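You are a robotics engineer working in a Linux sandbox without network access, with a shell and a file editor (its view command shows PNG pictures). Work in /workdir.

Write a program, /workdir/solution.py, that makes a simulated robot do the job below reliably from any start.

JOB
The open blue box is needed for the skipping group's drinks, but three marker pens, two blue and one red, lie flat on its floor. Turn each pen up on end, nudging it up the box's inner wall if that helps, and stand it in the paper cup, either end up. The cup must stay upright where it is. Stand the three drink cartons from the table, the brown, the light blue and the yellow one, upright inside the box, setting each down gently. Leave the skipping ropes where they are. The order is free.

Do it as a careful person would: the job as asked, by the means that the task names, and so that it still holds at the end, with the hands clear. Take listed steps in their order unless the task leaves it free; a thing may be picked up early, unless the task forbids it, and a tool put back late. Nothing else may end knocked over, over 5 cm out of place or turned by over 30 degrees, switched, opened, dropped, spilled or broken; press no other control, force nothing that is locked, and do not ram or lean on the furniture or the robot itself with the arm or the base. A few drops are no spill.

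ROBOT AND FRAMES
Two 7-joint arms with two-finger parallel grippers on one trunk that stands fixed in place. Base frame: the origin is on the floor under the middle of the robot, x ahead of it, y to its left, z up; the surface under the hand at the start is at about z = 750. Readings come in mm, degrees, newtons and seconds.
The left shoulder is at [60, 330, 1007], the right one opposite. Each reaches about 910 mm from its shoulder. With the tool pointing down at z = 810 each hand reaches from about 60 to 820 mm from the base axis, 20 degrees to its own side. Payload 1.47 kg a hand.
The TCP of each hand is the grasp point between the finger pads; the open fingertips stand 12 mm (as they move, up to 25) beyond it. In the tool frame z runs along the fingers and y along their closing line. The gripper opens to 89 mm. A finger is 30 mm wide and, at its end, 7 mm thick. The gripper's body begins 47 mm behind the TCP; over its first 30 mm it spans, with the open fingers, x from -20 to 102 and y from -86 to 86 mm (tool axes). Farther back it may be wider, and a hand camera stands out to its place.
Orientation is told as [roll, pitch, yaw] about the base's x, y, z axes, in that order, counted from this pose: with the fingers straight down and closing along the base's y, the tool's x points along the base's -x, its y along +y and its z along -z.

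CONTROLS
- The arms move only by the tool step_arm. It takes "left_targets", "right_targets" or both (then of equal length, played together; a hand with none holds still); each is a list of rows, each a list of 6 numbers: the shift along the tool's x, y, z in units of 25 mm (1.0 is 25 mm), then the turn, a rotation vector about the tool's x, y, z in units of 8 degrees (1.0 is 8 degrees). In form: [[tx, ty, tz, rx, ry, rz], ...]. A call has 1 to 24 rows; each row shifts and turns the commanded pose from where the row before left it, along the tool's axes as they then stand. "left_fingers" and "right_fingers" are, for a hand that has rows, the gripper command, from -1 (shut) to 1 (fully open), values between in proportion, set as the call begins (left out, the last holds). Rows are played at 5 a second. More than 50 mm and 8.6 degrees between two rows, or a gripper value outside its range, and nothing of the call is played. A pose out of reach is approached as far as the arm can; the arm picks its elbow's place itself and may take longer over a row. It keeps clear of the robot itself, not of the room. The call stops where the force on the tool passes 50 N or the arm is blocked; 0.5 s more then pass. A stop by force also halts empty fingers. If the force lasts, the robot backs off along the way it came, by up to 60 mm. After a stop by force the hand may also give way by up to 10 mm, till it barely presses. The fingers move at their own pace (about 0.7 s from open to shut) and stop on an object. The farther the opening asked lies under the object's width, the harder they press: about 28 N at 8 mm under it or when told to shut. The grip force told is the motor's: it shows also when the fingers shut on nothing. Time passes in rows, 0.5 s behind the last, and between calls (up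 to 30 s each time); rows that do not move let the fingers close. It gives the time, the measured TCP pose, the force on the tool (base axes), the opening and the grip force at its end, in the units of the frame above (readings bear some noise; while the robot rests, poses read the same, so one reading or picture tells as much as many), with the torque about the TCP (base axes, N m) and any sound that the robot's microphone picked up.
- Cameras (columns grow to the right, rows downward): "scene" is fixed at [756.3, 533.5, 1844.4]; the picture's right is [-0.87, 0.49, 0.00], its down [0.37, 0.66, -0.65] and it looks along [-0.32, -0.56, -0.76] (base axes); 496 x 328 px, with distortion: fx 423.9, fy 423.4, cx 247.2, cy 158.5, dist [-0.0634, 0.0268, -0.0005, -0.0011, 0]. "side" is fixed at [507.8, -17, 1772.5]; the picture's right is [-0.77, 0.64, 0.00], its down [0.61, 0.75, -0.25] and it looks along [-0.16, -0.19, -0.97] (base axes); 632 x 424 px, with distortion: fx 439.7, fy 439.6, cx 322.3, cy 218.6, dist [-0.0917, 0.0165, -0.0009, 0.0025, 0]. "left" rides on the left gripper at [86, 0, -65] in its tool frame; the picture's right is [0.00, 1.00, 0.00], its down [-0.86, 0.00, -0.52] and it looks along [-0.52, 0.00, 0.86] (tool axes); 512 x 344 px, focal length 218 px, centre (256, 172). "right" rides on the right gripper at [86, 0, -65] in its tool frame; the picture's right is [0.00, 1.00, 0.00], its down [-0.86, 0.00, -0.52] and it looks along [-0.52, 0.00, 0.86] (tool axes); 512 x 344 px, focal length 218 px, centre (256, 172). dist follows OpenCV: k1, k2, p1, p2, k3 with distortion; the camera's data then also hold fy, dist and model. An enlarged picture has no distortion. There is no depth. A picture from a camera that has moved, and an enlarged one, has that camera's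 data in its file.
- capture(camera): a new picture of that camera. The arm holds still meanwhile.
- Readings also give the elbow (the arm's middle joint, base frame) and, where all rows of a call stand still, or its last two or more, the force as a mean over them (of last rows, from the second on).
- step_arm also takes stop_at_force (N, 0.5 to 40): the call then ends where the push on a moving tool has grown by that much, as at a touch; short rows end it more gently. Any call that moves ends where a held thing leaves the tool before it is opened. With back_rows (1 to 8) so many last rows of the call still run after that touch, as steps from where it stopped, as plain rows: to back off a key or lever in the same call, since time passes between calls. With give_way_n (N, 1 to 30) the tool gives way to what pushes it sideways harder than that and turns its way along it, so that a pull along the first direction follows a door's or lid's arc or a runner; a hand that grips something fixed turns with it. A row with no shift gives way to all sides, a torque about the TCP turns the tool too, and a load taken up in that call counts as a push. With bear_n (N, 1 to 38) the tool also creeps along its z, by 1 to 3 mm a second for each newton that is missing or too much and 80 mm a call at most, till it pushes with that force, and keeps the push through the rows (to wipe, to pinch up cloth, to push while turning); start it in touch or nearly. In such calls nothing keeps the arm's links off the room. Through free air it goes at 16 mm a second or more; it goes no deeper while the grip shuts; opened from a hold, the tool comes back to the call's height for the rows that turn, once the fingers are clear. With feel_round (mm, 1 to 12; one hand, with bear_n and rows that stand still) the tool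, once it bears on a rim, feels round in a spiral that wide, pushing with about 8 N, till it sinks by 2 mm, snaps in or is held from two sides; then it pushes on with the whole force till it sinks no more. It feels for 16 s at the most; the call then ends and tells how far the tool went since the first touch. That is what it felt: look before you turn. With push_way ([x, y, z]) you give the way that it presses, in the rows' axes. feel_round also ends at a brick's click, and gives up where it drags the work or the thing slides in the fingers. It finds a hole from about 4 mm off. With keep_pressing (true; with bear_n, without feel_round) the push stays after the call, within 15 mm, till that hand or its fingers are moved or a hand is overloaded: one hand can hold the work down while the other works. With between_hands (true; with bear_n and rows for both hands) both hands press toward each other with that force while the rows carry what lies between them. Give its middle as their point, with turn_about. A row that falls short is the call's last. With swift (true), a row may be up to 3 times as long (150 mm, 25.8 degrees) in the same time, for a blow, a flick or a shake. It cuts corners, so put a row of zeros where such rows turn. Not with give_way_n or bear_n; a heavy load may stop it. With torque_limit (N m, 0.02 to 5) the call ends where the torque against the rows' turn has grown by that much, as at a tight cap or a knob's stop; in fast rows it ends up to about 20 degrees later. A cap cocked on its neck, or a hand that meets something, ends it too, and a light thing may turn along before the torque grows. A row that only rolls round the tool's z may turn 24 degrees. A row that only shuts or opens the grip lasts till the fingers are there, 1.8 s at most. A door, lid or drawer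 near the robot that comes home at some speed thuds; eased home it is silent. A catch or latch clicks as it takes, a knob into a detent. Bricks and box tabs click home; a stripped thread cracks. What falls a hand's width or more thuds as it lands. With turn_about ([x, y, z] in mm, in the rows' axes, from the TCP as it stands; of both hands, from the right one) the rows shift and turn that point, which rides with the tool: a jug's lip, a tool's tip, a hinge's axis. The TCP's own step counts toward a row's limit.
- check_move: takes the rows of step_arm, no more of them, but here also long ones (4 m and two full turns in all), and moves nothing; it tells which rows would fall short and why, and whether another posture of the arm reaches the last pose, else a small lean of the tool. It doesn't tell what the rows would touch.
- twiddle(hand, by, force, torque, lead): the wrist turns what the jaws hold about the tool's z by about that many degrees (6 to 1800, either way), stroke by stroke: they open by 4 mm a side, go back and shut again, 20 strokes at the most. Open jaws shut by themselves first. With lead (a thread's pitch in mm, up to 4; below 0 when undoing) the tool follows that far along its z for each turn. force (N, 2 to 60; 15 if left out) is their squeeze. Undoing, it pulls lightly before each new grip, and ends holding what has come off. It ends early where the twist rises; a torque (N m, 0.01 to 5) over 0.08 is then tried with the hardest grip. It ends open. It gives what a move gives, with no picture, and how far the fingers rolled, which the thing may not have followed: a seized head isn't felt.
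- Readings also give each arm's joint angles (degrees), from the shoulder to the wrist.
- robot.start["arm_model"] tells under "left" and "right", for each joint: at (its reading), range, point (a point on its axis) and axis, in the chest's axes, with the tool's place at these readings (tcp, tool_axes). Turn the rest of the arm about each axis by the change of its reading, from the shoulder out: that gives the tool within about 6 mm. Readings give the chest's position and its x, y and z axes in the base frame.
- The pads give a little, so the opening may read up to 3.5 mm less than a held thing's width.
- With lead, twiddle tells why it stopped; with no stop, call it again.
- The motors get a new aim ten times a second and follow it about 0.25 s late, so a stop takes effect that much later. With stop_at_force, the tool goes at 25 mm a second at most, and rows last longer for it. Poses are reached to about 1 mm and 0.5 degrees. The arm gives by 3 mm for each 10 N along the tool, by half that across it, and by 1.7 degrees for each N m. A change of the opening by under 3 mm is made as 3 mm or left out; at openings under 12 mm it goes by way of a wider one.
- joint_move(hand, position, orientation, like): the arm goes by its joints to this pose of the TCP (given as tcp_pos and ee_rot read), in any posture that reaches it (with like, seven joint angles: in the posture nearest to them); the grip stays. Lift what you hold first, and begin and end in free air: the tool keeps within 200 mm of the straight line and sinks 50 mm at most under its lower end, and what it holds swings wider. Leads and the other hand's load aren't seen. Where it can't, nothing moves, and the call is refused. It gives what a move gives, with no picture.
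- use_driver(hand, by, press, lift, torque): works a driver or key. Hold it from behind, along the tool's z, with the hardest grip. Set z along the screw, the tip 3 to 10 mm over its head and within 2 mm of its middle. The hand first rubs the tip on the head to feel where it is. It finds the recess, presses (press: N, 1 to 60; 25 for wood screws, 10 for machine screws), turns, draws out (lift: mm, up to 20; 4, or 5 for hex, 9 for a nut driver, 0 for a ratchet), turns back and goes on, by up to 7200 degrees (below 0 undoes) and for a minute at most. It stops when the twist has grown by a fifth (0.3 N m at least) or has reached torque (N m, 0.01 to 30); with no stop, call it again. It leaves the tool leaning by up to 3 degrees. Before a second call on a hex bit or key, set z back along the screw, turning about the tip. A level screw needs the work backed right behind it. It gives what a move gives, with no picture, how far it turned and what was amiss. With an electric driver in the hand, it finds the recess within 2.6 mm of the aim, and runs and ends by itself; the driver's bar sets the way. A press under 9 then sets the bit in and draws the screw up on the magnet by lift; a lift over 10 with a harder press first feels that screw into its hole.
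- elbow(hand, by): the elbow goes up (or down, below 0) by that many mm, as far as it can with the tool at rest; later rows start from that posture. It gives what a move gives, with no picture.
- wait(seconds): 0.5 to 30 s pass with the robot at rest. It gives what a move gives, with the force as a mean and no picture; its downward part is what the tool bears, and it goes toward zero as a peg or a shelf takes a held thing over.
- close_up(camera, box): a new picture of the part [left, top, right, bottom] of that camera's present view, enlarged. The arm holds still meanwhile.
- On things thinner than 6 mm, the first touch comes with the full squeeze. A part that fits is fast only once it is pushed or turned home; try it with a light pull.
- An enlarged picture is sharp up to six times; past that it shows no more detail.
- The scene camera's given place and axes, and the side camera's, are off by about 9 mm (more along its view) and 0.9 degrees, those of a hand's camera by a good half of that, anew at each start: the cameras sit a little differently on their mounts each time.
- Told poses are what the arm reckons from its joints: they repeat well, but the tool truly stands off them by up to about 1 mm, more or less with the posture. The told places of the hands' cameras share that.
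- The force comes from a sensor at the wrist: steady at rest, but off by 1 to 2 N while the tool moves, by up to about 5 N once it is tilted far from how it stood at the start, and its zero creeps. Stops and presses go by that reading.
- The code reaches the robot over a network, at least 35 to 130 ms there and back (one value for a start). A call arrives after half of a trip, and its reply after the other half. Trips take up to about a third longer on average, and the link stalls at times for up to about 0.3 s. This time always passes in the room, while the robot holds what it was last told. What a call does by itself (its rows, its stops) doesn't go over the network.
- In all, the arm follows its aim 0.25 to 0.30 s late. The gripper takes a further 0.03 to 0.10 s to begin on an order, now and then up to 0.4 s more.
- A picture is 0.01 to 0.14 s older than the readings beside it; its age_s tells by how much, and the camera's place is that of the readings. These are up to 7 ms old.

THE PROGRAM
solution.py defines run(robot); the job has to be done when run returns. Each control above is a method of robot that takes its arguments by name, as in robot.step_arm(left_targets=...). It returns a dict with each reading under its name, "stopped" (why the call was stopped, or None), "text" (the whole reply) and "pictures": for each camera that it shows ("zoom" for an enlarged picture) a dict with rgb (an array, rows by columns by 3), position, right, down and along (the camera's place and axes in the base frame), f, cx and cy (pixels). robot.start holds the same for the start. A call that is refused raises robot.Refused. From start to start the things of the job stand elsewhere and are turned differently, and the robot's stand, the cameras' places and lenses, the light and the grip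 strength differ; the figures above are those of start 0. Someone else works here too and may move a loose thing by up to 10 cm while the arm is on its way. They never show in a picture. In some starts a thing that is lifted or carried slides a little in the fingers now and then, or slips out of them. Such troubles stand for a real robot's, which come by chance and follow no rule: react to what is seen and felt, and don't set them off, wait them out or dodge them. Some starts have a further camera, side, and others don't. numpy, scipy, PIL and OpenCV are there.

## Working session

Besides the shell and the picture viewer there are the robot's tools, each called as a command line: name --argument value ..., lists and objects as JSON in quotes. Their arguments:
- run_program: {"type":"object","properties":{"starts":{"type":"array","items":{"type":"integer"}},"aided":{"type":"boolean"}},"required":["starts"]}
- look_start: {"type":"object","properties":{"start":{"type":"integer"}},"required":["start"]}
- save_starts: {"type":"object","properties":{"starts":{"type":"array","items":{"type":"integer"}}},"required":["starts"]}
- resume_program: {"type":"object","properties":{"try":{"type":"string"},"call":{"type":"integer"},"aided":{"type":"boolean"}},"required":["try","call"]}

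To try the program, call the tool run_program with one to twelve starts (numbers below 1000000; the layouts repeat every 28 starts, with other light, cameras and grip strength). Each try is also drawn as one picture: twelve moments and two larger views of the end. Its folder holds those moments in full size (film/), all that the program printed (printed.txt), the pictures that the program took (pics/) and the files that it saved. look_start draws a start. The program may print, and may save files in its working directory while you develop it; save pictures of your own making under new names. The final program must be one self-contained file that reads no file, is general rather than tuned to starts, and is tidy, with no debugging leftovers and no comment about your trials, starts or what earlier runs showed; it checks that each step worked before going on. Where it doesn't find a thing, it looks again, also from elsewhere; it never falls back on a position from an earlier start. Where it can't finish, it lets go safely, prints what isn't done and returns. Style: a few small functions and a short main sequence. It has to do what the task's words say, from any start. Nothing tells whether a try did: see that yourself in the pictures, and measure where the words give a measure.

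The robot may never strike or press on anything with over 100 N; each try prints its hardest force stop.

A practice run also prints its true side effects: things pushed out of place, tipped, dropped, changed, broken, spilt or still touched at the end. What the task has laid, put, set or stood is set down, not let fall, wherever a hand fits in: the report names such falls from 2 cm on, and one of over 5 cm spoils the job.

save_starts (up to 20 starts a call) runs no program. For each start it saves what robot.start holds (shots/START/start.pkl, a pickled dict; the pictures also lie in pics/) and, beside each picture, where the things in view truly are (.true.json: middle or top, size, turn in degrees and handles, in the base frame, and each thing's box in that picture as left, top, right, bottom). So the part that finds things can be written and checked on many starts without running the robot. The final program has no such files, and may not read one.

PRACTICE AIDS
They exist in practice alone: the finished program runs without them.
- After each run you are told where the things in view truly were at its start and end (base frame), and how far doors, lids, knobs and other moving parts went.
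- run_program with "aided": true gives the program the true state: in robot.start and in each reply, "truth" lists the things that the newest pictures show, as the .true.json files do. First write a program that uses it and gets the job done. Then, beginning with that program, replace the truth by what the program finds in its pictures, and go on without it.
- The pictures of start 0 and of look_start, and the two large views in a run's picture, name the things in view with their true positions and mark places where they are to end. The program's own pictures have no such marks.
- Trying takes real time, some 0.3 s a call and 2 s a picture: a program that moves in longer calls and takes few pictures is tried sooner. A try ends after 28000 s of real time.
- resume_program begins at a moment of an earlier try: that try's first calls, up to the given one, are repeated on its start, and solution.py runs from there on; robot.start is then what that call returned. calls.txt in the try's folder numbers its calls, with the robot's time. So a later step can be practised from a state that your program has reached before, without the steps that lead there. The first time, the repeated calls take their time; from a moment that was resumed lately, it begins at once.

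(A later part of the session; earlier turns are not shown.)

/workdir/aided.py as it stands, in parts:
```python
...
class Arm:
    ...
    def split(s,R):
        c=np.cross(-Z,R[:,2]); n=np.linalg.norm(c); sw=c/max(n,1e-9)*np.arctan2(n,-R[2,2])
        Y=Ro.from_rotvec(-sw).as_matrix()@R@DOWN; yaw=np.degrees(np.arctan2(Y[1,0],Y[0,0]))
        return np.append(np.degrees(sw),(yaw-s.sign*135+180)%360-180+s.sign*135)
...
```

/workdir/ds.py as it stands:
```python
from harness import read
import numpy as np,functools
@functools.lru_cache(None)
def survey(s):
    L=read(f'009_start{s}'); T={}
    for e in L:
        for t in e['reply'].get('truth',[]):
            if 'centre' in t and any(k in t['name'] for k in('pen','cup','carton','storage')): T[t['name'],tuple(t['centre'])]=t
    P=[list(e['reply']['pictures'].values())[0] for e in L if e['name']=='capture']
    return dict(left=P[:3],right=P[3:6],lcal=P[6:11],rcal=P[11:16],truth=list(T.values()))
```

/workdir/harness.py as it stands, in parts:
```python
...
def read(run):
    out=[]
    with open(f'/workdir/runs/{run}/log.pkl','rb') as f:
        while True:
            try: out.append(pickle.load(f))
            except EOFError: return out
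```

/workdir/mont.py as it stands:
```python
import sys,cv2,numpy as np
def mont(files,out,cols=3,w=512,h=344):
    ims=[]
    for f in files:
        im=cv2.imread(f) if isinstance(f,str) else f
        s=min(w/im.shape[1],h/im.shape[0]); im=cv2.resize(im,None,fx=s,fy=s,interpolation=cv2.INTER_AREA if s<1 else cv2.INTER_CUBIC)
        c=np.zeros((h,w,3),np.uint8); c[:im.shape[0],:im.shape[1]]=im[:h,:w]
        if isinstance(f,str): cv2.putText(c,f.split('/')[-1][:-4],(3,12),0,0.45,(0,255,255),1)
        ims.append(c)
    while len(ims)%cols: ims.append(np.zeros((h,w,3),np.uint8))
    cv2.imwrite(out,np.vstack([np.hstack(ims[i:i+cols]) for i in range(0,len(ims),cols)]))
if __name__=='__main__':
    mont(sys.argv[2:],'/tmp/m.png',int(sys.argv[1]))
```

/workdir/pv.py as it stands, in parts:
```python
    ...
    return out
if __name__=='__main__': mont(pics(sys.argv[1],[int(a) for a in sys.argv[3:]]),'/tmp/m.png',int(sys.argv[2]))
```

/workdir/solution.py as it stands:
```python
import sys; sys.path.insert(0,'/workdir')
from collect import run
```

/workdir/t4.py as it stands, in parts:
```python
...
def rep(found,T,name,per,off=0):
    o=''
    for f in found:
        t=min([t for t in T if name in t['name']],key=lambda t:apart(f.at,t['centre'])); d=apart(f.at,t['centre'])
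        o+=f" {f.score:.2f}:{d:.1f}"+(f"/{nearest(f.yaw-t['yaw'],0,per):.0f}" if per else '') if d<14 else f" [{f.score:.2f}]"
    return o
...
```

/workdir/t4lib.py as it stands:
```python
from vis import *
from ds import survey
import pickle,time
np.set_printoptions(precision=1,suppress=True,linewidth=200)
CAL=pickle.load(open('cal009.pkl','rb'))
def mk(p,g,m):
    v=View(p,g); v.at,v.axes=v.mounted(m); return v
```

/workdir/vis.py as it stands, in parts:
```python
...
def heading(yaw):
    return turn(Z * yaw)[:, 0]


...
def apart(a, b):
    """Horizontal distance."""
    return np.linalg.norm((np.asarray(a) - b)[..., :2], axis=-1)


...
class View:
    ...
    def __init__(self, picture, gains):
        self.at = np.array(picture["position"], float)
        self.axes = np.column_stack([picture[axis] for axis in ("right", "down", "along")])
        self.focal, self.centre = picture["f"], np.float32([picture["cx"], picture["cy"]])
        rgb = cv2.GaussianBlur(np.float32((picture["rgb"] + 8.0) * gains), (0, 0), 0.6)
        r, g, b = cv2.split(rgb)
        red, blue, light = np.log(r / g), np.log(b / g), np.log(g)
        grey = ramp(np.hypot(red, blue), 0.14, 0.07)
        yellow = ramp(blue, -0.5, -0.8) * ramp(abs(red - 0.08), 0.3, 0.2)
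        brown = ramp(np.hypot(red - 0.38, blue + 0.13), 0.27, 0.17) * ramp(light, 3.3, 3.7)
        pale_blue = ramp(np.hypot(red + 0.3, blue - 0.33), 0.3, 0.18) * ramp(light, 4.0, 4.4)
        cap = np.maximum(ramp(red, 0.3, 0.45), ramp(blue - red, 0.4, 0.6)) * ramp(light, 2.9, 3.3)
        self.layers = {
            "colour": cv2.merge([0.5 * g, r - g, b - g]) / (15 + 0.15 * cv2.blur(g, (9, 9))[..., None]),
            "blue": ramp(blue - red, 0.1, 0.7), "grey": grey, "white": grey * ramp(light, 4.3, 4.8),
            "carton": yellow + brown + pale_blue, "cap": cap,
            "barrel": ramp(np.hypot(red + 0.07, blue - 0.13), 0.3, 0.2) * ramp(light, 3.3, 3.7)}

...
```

View /tmp/m.png

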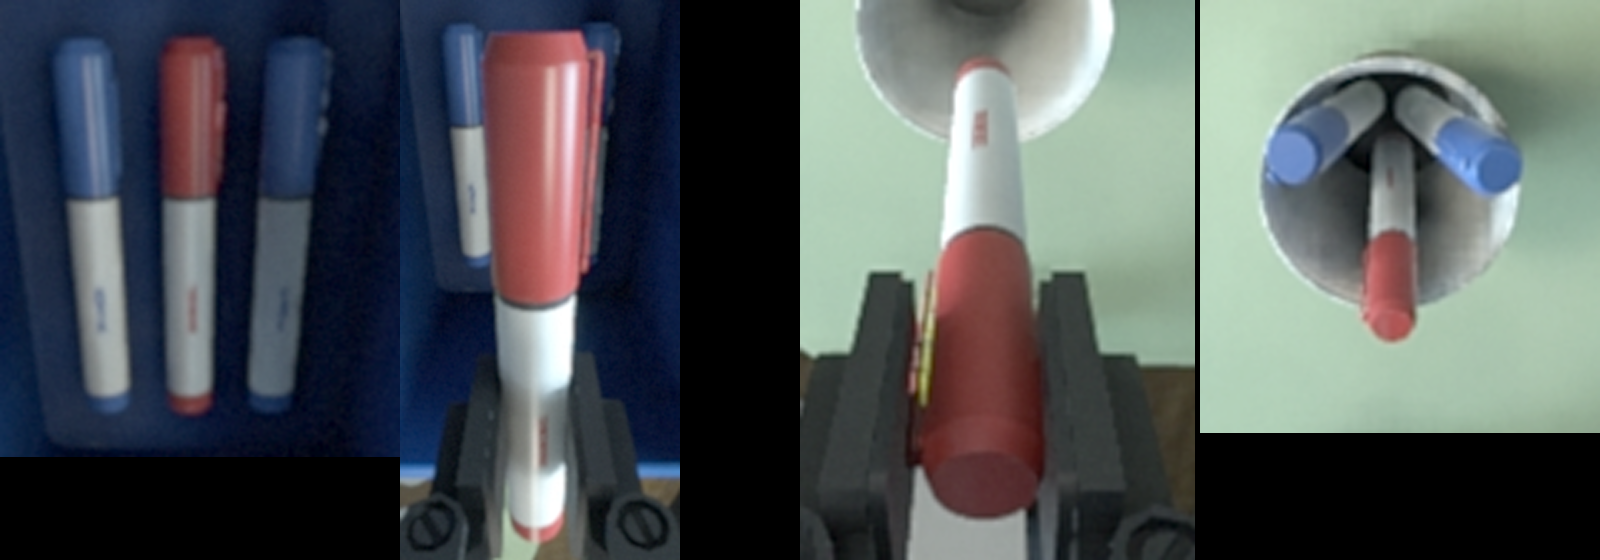

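```bash
cd /workdir && cat > t6.py <<'E'
from t4lib import *
from mont import mont
best={}
for s in range(100,112):
    D=survey(s); T=D['truth']
    for h in('left','right'):
        for p in D[h]+D[h[0]+'cal']:
            v=mk(p,np.ones(3),CAL[s,h])
            for t in T:
                if 'carton' not in t['name']: continue
                for k in range(4):
                    n=heading(t['yaw']+90*k); c=np.array(t['centre'])+n*(25,18)[k%2]; d=v.at-c
                    P=c+np.arange(-32,32,.4)[None,:,None]*np.cross(Z,n)-np.arange(-60,60,.4)[:,None,None]*Z
                    q=(P-v.at)@v.axes; u=np.float32(q[...,:2]/q[...,2:]*v.focal+v.centre)
                    if u.min()<0 or u[...,0].max()>511 or u[...,1].max()>215 or q[...,2].min()<0: continue
                    best.setdefault((t['name'],k),[]).append((d@n/np.linalg.norm(d)**2,cv2.remap(p['rgb'][...,::-1].copy(),u,None,cv2.INTER_CUBIC)))
out=[]
for r in (0,1):
  for key in sorted(best): out.append(sorted(best[key],key=lambda a:-a[0])[r][1])
mont(out,'/tmp/m.png',12,128,240)
E
python t6.py; cp /tmp/m.png /tmp/m1.png; python - <<'E'
from harness import read
from mont import mont
import cv2,numpy as np
out=[]
for s in (4,8,10,21):
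    for e in read(f'008_start{s}'):
        if e['name']=='step_arm': r=e['reply']
        if e['name']=='capture' and 'carton' in e['stack'] and 'look' in e['stack']:
            h=e['args']['camera']
            if 45<r[h+'_opening']<55: out.append(e['reply']['pictures'][h]['rgb'][120:330,160:352,::-1].copy())
mont(out[::2],'/tmp/m.png',8,192,210)
cv2.imwrite('/tmp/m.png',np.vstack([cv2.imread('/tmp/m1.png'),cv2.imread('/tmp/m.png')]))
E
```

```text
(no output)
```

View /tmp/m.png

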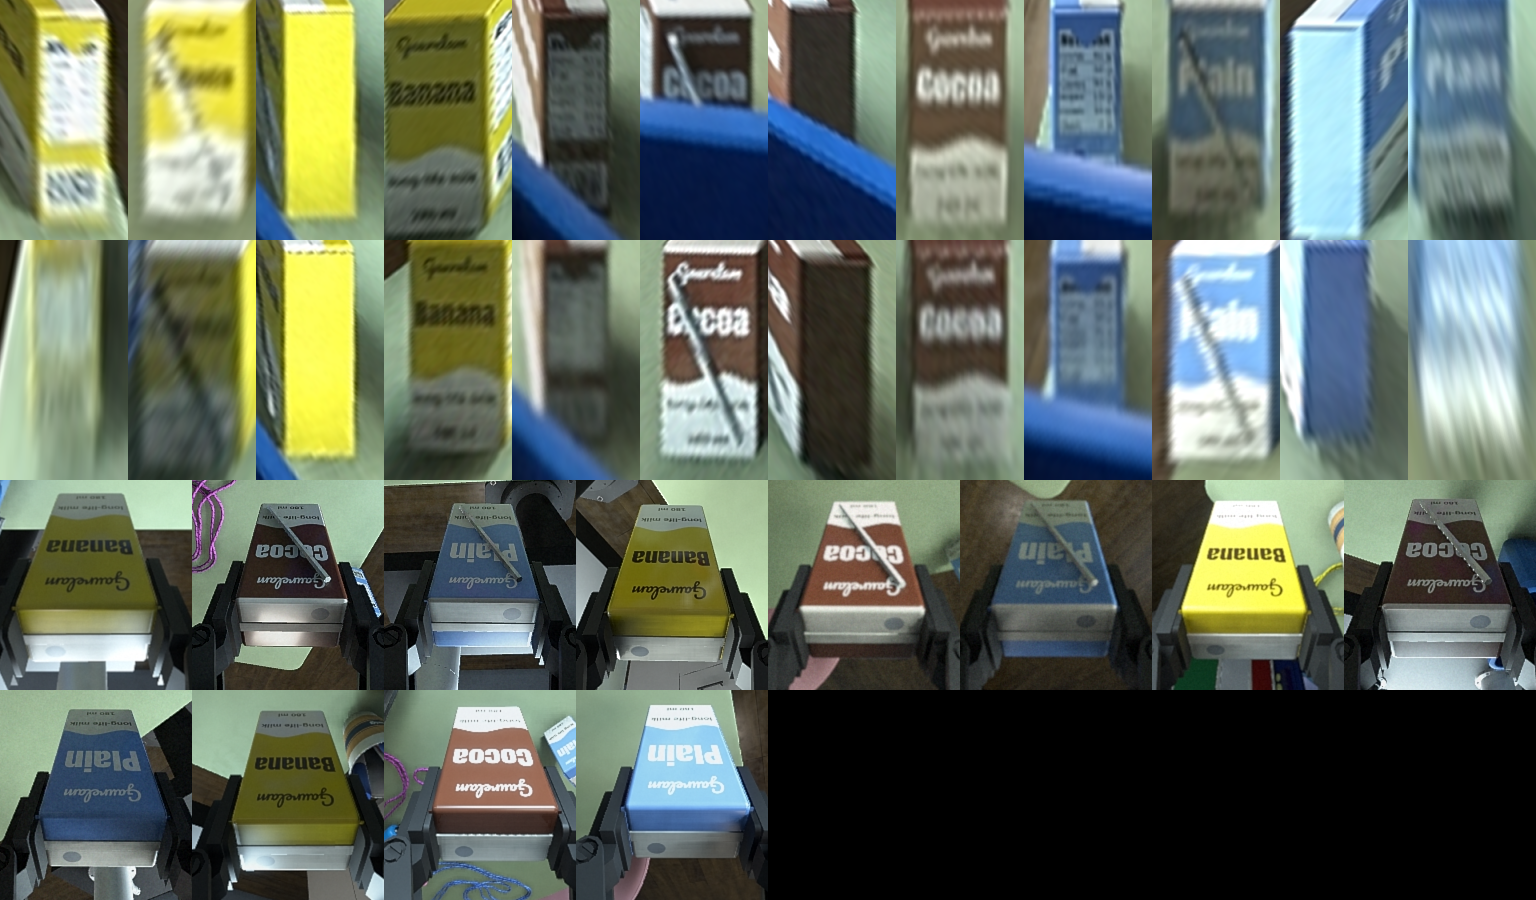

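```bash
cd /workdir
cat > main.py <<'E'
"""Stand the marker pens from the blue box in the paper cup, then stand the drink cartons in the box.

The hand cameras are calibrated on the rim of the box, and things are found by fitting their edges and
colours to the pictures. One hand lifts a lying thing, the other takes it by its end and stands it up.
Lengths are in mm, angles in degrees, and places in the base frame unless said otherwise.
"""
from collections import namedtuple
from itertools import product

import cv2
import numpy as np
from scipy.spatial.transform import Rotation

X, Y, Z = np.eye(3)
DOWN = np.diag([-1.0, 1.0, -1.0])       # tool axes at zero roll, pitch and yaw
CAMERA, CAMERA_TILT = np.array([86.0, 0, -65]), 31
TABLE, BOX_FLOOR, CUP_FLOOR, RIM = 750, 753, 756, 888
WORKSPACE = np.array([520.0, 0, TABLE]), (230, 700)
COUNT = 3                               # of pens, and of cartons


# ------------------------------------------------------------------ geometry

def turn(vector):
    """Rotation matrices of rotation vectors."""
    return Rotation.from_rotvec(vector, degrees=True).as_matrix()


def swing(a, b):
    """The shortest rotation vector that takes direction a to direction b."""
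    normal = np.cross(a, b)
    size = max(np.linalg.norm(normal), 1e-9)
    return normal / size * np.degrees(np.arctan2(size, a @ b))


def down(yaw):
    return turn(Z * yaw) @ DOWN


def heading(yaw):
    return turn(Z * yaw)[:, 0]


def bearing(vector):
    return np.degrees(np.arctan2(vector[1], vector[0]))


def nearest(angle, wanted, period=360):
    return wanted + (angle - wanted + period / 2) % period - period / 2


def grid(*values):
    return np.stack(np.meshgrid(*values, indexing="ij"), -1).reshape(-1, len(values)).astype(float)


def level(point, height):
    return np.array([point[0], point[1], height], float)


def apart(a, b):
    """Horizontal distance."""
    return np.linalg.norm((a - b)[..., :2], axis=-1)


def ramp(value, zero, one):
    return np.clip((value - zero) / (one - zero), 0, 1)


# ------------------------------------------------------------------ what the things look like
# A sample is (point, direction across the edge, normal of its face) in the thing's own axes.
# The x axis of a pen runs to its cap, that of a carton to its top. Sizes are half lengths.

Shape = namedtuple("Shape", "size edges layer paint period step least")
Thing = namedtuple("Thing", "shape at axes score")


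def line(start, end, across, count):
    return [(point, across, Z) for point in np.linspace(start, end, 2 * count + 1)[1::2]]


def outline(x, y, z, long, short):
    return [sample for side in (1, -1) for sample in line([-x, side * y, z], [x, side * y, z], Y, long)
            + line([side * x, -y, z], [side * x, y, z], X, short)]


def ring(radius, z, count):
    return [(heading(yaw) * radius + Z * z, heading(yaw), Z) for yaw in np.arange(count) * 360 / count]


def spots(xs, ys, z):
    return [(point, X, Z) for point in grid(xs, ys, [z])]


def faces(samples, *turns):
    return [sample for vector in turns for sample in np.array(samples) @ turn(vector).T]


WIDE, NARROW, TOP = (X * 0, X * 180), (X * 90, X * -90), Y * 90
BOX = Shape(np.array([119, 89, 68.5]), outline(119, 89, 68, 8, 7), "blue",
            {"blue": spots([-110, 110], [-60, 0, 60], 68) + spots([-60, 60], [-80, 80], 68)}, 180, 8, 0.3)
CUP = Shape(np.array([45, 45, 56]), ring(44.5, 56, 24), "colour", {"grey": ring(37, 56, 8)}, 0, 4, 0.45)
CAP = Shape(np.array([15, 15, 135]), ring(8, 0, 12), "colour", {"cap": ring(4, 0, 5)}, 0, 2, 0.55)
PEN = Shape(np.array([67.5, 9, 9]),
            faces(line([-58, 8.5, 0], [18, 8.5, 0], Y, 6) + line([22, 9.3, 0], [62, 9.3, 0], Y, 3), X * 0)
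            + line([-58, -8.5, 0], [18, -8.5, 0], Y, 6) + line([22, -9.3, 0], [62, -9.3, 0], Y, 3)
            + line([-60.5, -5, 6], [-60.5, 5, 6], X, 3) + line([20, -5, 7], [20, 5, 7], X, 3)
            + line([67.5, -5, 4], [67.5, 5, 4], X, 2), "colour",
            {"barrel": spots([-54, -40, -4, 14], [0], 7), "cap": spots([27, 42, 57], [0], 7)}, 360, 4, 0.5)
CARTON = Shape(np.array([52.5, 25, 17.5]),
               faces(outline(52.5, 25, 17.5, 4, 2), *WIDE) + faces(outline(52.5, 17.5, 25, 4, 2), *NARROW)
               + faces(outline(17.5, 25, 52.5, 4, 4) + line([-3, -25, 52.5], [-3, 25, 52.5], X, 4), TOP), "colour",
               {"white": faces(spots([3, 12], [-17, 0, 17], 52.5), TOP) + faces(spots([-40], [-15, 15], 17.5), *WIDE),
                "carton": faces(spots([-10], [-17, 0, 17], 52.5), TOP) + faces(spots([-3, 27], [-15, 15], 17.5), *WIDE)
                + faces(spots([-22, 48], [0], 25), *NARROW)}, 360, 5, 0.5)
FLAT, STANDING, FALLEN = [np.eye(3)], [turn(Y * -90)], [turn(X * roll) for roll in (0, 90, 180, 270)]


def hand_points(opening):
    """Points on the skin of the gripper and its camera, in the tool's axes."""
    y, tip = opening / 2, fingertip(opening)
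    link = np.arccos((y - 9) / 55) - np.radians(27)
    knuckle_y, knuckle_z = 35 + 55.5 * np.cos(link), -91 + 55.5 * np.sin(link)
    sections = [[(-15, 15, y, tip), (-15, 15, y + 7, tip), (-15, 15, y + 7, tip - 11)],
                [(-9, 9, y + 13, tip - 11), (-15, 15, y + 17, tip - 44), (-7, 7, knuckle_y, knuckle_z), (-7, 7, 45, -92)],
                [(-18, 22, 46, -47), (-20, 24, 52, -56), (-26, 30, 52, -100), (-28, 28, 52, -170)],
                [(-24, 28, 20, -47), (-39, 39, 20, -150), (-39, 39, 20, -260)],
                [(-56, -30, 20, -83), (-56, -30, 20, -119)], [(76, 99, 16, -58), (70, 111, 16, -85), (85, 92, 16, -102)]]
    return np.array([(x, side * y, z) for section in sections for a, b in zip(section, section[1:])
                     for *xs, y, z in np.linspace(a, b, 5) for x in xs for side in (1, -1)])


def fingertip(opening):
    """How far the fingertips stand beyond the TCP."""
    return np.sqrt(55 ** 2 - (opening / 2 - 9) ** 2) - 30


def clearance(points, thing):
    """Distance of each point from a thing, below zero within it. The box is hollow and tapers."""
    local = (points - thing.at) @ thing.axes
    outside = (abs(local) - thing.shape.size).max(-1)
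    if thing.shape is not BOX:
        return outside
    corner = abs(local[..., :2]) - [90.5, 60.5] - 0.126 * local[..., 2:]
    return np.maximum(outside, 12 - np.linalg.norm(np.maximum(corner, 0), axis=-1) - np.minimum(corner.max(-1), 0))


def within(thing, other):
    return (abs((thing.at - other.at) @ other.axes) < other.shape.size + 3).all()


def width(thing, direction):
    return 2 * abs(direction @ thing.axes) @ thing.shape.size


def standing(thing):
    return thing.axes[2, 0] > 0.7


# ------------------------------------------------------------------ seeing

def white_balance(pictures):
    """Colour gains of a camera, taken from the pale green table top."""
    rgb = np.vstack([picture["rgb"].reshape(-1, 3) for picture in pictures]) + 8.0
    red, blue = np.log(rgb[:, [0, 2]] / rgb[:, 1:2]).T
    table = (abs(red + 0.2) < 0.25) & (abs(blue + 0.25) < 0.3) & (red + blue < -0.2) & (rgb[:, 1] > 80)
    return np.exp([-0.105 - np.median(red[table]), 0, -0.175 - np.median(blue[table])])


def materials(rgb):
    """Layers that tell how well each pixel suits a material, and one for the colour steps at edges."""
    r, g, b = cv2.split(cv2.GaussianBlur(np.float32(rgb), (0, 0), 0.6))
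    red, blue, light = np.log(r / g), np.log(b / g), np.log(g)
    grey = ramp(np.hypot(red, blue), 0.15, 0.08)
    yellow = ramp(blue, -0.5, -0.8) * ramp(abs(red - 0.08), 0.3, 0.2)
    brown = ramp(np.hypot(red - 0.38, blue + 0.13), 0.27, 0.17) * ramp(light, 3.1, 3.5)
    pale_blue = ramp(np.hypot(red + 0.3, blue - 0.33), 0.3, 0.18) * ramp(light, 3.8, 4.2)
    return {"colour": cv2.merge([0.5 * g, r - g, b - g]) / (15 + 0.15 * cv2.blur(g, (9, 9))[..., None]),
            "blue": ramp(blue - red, 0.1, 0.6), "grey": grey, "carton": yellow + brown + pale_blue,
            "white": ramp(np.hypot(red, blue - 0.03), 0.19, 0.11) * ramp(light, 3.8, 4.3),
            "barrel": ramp(np.hypot(red + 0.07, blue - 0.13), 0.3, 0.2) * ramp(light, 3.3, 3.7),
            "cap": np.maximum(ramp(red, 0.3, 0.45), ramp(blue - red, 0.35, 0.55)) * ramp(light, 2.8, 3.2)}


class View:
    """A picture of a hand camera, against which shapes are tried."""

    def __init__(self, picture, gains, mount):
        self.at = np.array(picture["position"], float)
        self.axes = np.column_stack([picture[axis] for axis in ("right", "down", "along")])
        self.at, self.axes = self.shifted(mount)
        self.focal, self.centre = picture["f"], np.float32([picture["cx"], picture["cy"]])
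        self.layers = materials((picture["rgb"] + 8.0) * gains)

    def shifted(self, mount):
        """The camera's place and axes with a mounting error: three shifts and three turns in its own axes."""
        return self.at + mount[..., :3] @ self.axes.T, self.axes @ turn(mount[..., 3:6])

    def read(self, layer, points):
        """A layer's values at points in the camera's axes, NaN outside the picture."""
        pixels = np.float32(points[..., :2] * (self.focal / np.maximum(points[..., 2:], 1)) + self.centre)
        return cv2.remap(self.layers[layer], pixels, None, cv2.INTER_LINEAR, borderValue=(np.nan,) * 3)

    def match(self, shape, at, axes, slack=None, mount=np.zeros(6)):
        """How well, from 0 to 1, a shape fits at each pose: by its paint and, given a slack, by its edges."""
        eye, eye_axes = self.shifted(mount)
        at, axes = np.float32((at - eye)[:, None] @ eye_axes), np.float32(np.swapaxes(axes, 1, 2) @ eye_axes)

        def placed(samples):
            point, across, normal = np.float32(samples).swapaxes(0, 1)
            point = at + point @ axes
            ray = point / np.linalg.norm(point, axis=2, keepdims=True)
            return point, across, ray, ramp(-(normal @ axes * ray).sum(2), 0.15, 0.8) + 1e-6

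        score = 1
        for layer, samples in shape.paint.items():
            point, _, _, facing = placed(samples)
            fit = (np.nan_to_num(self.read(layer, point)) * facing).sum(1)
            score = score * ((fit + 0.1) / (facing.sum(1) + 0.2)) ** (0.5 / len(shape.paint))
        if slack is None:
            return score
        point, across, ray, facing = placed(shape.edges)
        gap = np.cross(ray, np.cross(across @ axes, ray))
        gap *= np.maximum(point[..., 2:] / 170, slack) / (np.linalg.norm(gap, axis=2, keepdims=True) + 1e-6)
        step = np.atleast_3d(np.nan_to_num(self.read(shape.layer, point + gap) - self.read(shape.layer, point - gap)))
        return score * np.average(np.tanh(np.linalg.norm(step, axis=2)), 1, facing)

    def sees(self, points):
        return np.isfinite(self.read("grey", ((points - self.at) @ self.axes)[:, None]))[:, 0]


def climb(score, start, spread, rounds=12, count=160):
    """Maximise score(candidates, slack) with a cloud of candidates that closes in on its best members."""
    rng = np.random.default_rng(0)
    best, cloud = np.array(start, float), np.diag(np.square(spread))
    for share in np.linspace(1, 0, rounds):
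        candidates = rng.multivariate_normal(best, cloud, count)
        elite = candidates[np.argsort(-score(candidates, spread[0] * share ** 2))[:count // 8]]
        cloud = 0.3 * cloud + 0.7 * (elite - best).T @ (elite - best) / len(elite)
        best = elite.mean(0)
    return best, score(best[None], 0)[0]


def candidates(shape, views, rest, floor, near, reach, count):
    """The best fits of a shape that rests on a floor in a given way, within reach of a point."""
    height = floor + abs(rest[2]) @ shape.size

    def score(places, slack=None):
        scores = np.zeros((len(views), len(places)))
        for first in range(0, len(places), 20000):
            part = places[first:first + 20000]
            at, axes = part * [1, 1, 0] + Z * height, turn(part[:, 2:] * Z) @ rest
            for row, view in zip(scores, views):
                seen = np.flatnonzero(view.sees(at))
                if len(seen):
                    row[first + seen] = view.match(shape, at[seen], axes[seen], slack)
        return np.sort(scores, 0)[-2:].mean(0)

    steps = shape.step * np.array([1, 1, 80 / (abs(rest[:2]) @ shape.size).max()])
    spans = [np.arange(-span, span + 1, shape.step) + middle for middle, span in zip(near, np.broadcast_to(reach, 2))]
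    places = grid(*spans, np.arange(0, shape.period + 0.1, steps[2]))
    places = places[np.argsort(-score(places))[:6000]]
    places = places[np.argsort(-score(places, 0.6 * shape.step))]
    while count and len(places):
        best, value = climb(score, places[0], 0.6 * steps)
        yield Thing(shape, level(best, height), turn(Z * best[2]) @ rest, value)
        alike = (apart(places, places[0]) < 3 * shape.step) & (abs(nearest(places[:, 2] - best[2], 0)) < 60)
        places, count = places[~alike | (shape.period == 0) * 0 > 0] if shape.period else places[apart(places, places[0]) > 3 * shape.step], count - 1


def find(shape, views, near, reach, rests=FLAT, floor=TABLE, most=1):
    """The things of a shape that the pictures show around a point, best first."""
    things = []
    fits = [fit for rest in rests for fit in candidates(shape, views, rest, floor, near, reach, 2 * most + 1)]
    for fit in sorted(fits, key=lambda fit: -fit.score):
        if fit.score > shape.least and not any(within(fit, thing) or within(thing, fit) for thing in things):
            things.append(fit)
    return things[:most]


def mounting_error(views, box):
    """The error in a hand camera's mounting under which its pictures agree on the rim of the box."""
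    def fit(shape, start, spread):
        def score(q, slack):
            at, axes = box.at + q[:, 6:] * [1, 1, 0], turn(q[:, 8:] * Z) @ box.axes
            return np.mean([view.match(shape, at, axes, 1.5 * slack, q[:, :6]) for view in views], 0)
        return climb(score, start, spread * np.array([1, 1, 1.3, 0.08, 0.08, 0.08, 1, 1, 0.2]), 30, 400)

    rough, _ = fit(BOX, np.zeros(9), 6)
    fine, score = fit(BOX._replace(layer="colour"), rough, 1)
    return fine[:6], score
E
cat > t7.py <<'E'
from main import *
from ds import survey
import pickle,time
np.set_printoptions(precision=1,suppress=True,linewidth=200)
def rep(found,T,name):
    o=''
    for f in found:
        t=min([t for t in T if name in t['name']],key=lambda t:apart(f.at,np.array(t['centre']))); d=apart(f.at,np.array(t['centre']))
        o+=f" {f.score:.2f}:{d:.1f}" if d<10 else f" [{f.score:.2f}]"
    return o
if __name__=='__main__':
  for s in range(100,112):
    D=survey(s); T=D['truth']; G={h:white_balance(D[h]) for h in('left','right')}; t=time.time()
    b=find(BOX._replace(least=0),[View(p,G[h],np.zeros(6)) for h in G for p in D[h]],*WORKSPACE,most=2); M={}
    for h in G: M[h],v=mounting_error([View(p,G[h],np.zeros(6)) for p in D[h[0]+'cal']],b[0])
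    V=[View(p,G[h],M[h]) for h in G for p in D[h]]
    print(s,'box',rep(b,T,'stor'),f'{v:.2f} | cup',rep(find(CUP._replace(least=0),V,*WORKSPACE,most=2),T,'cup'),'| cart',rep(find(CARTON._replace(least=0),V,*WORKSPACE,STANDING,most=4),T,'carton'),end=' | pens')
    print(rep(find(PEN._replace(least=0),[View(D['lcal'][2],G['left'],M['left'])],b[0].at,80,floor=BOX_FLOOR,most=4),T,'pen'),round(time.time()-t,1))
E
python t7.py
```

```text
100 box  0.47:2.7 0.88 | cup  0.73:0.6 [0.38] | cart  0.68:1.0 0.67:1.2 0.42:1.9 [0.39] | pens 0.82:2.5 0.70:2.4 0.62:2.5 [0.47] 6.0
101 box  0.39:4.6 0.85 | cup  0.58:2.8 [0.35] | cart  0.72:3.1 0.68:2.0 0.66:1.7 [0.32] | pens 0.89:3.3 0.80:3.4 0.80:2.2 5.8
102 box  0.53:4.0 0.87 | cup  0.72:4.2 [0.40] | cart  0.77:2.1 0.70:2.4 0.68:3.1 [0.33] | pens 0.90:1.7 0.80:1.9 0.74:1.6 [0.54] 5.8
103 box  0.50:3.2 0.87 | cup  0.73:0.4 [0.39] | cart  0.67:1.9 0.63:3.1 0.59:0.6 [0.33] | pens 0.87:2.5 0.76:2.2 0.74:2.0 [0.50] 6.1
104 box  0.45:5.2 0.88 | cup  0.63:1.0 [0.38] | cart  0.82:2.0 0.76:1.1 0.73:1.3 | pens 0.91:1.1 0.81:1.5 0.77:1.1 6.2
105 box  0.56:2.8 0.83 | cup  0.43:4.0 [0.41] | cart  0.75:2.0 0.75:1.8 0.69:2.2 [0.32] | pens 0.83:1.6 0.73:1.6 0.63:1.9 6.1
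106 box  0.44:7.8 0.87 | cup  0.68:0.5 [0.36] | cart  0.83:0.9 0.79:0.5 0.68:1.3 | pens 0.89:1.7 0.78:1.3 0.74:2.1 6.1
107 box  0.44:1.2 0.85 | cup  0.73:2.3 [0.36] | cart  0.77:2.7 0.71:0.7 0.70:1.8 [0.32] | pens 0.88:2.0 0.79:1.6 0.77:2.5 [0.49] 5.9
108 box  0.57:0.7 0.88 | cup  0.60:4.3 [0.37] | cart  0.79:0.4 0.71:0.2 0.46:3.3 [0.35] | pens 0.90:1.8 0.82:1.9 0.80:1.3 6.1
109 box  0.64:5.7 0.85 | cup  0.72:0.9 [0.36] | cart  0.80:2.1 0.75:1.4 0.72:0.8 [0.37] | pens 0.87:1.3 0.77:1.0 0.74:1.1 6.0
110 box  0.45:2.8 0.84 | cup  0.73:2.5 [0.42] | cart  0.74:0.8 0.73:2.8 0.71:1.4 [0.44] | pens 0.91:0.9 0.83:0.8 0.81:0.6 6.1
111 box  0.36:8.3 0.84 | cup  0.69:2.3 [0.39] | cart  0.73:2.4 0.68:1.6 0.51:1.2 [0.42] | pens 0.88:1.3 0.78:1.1 0.76:1.0 6.0
```

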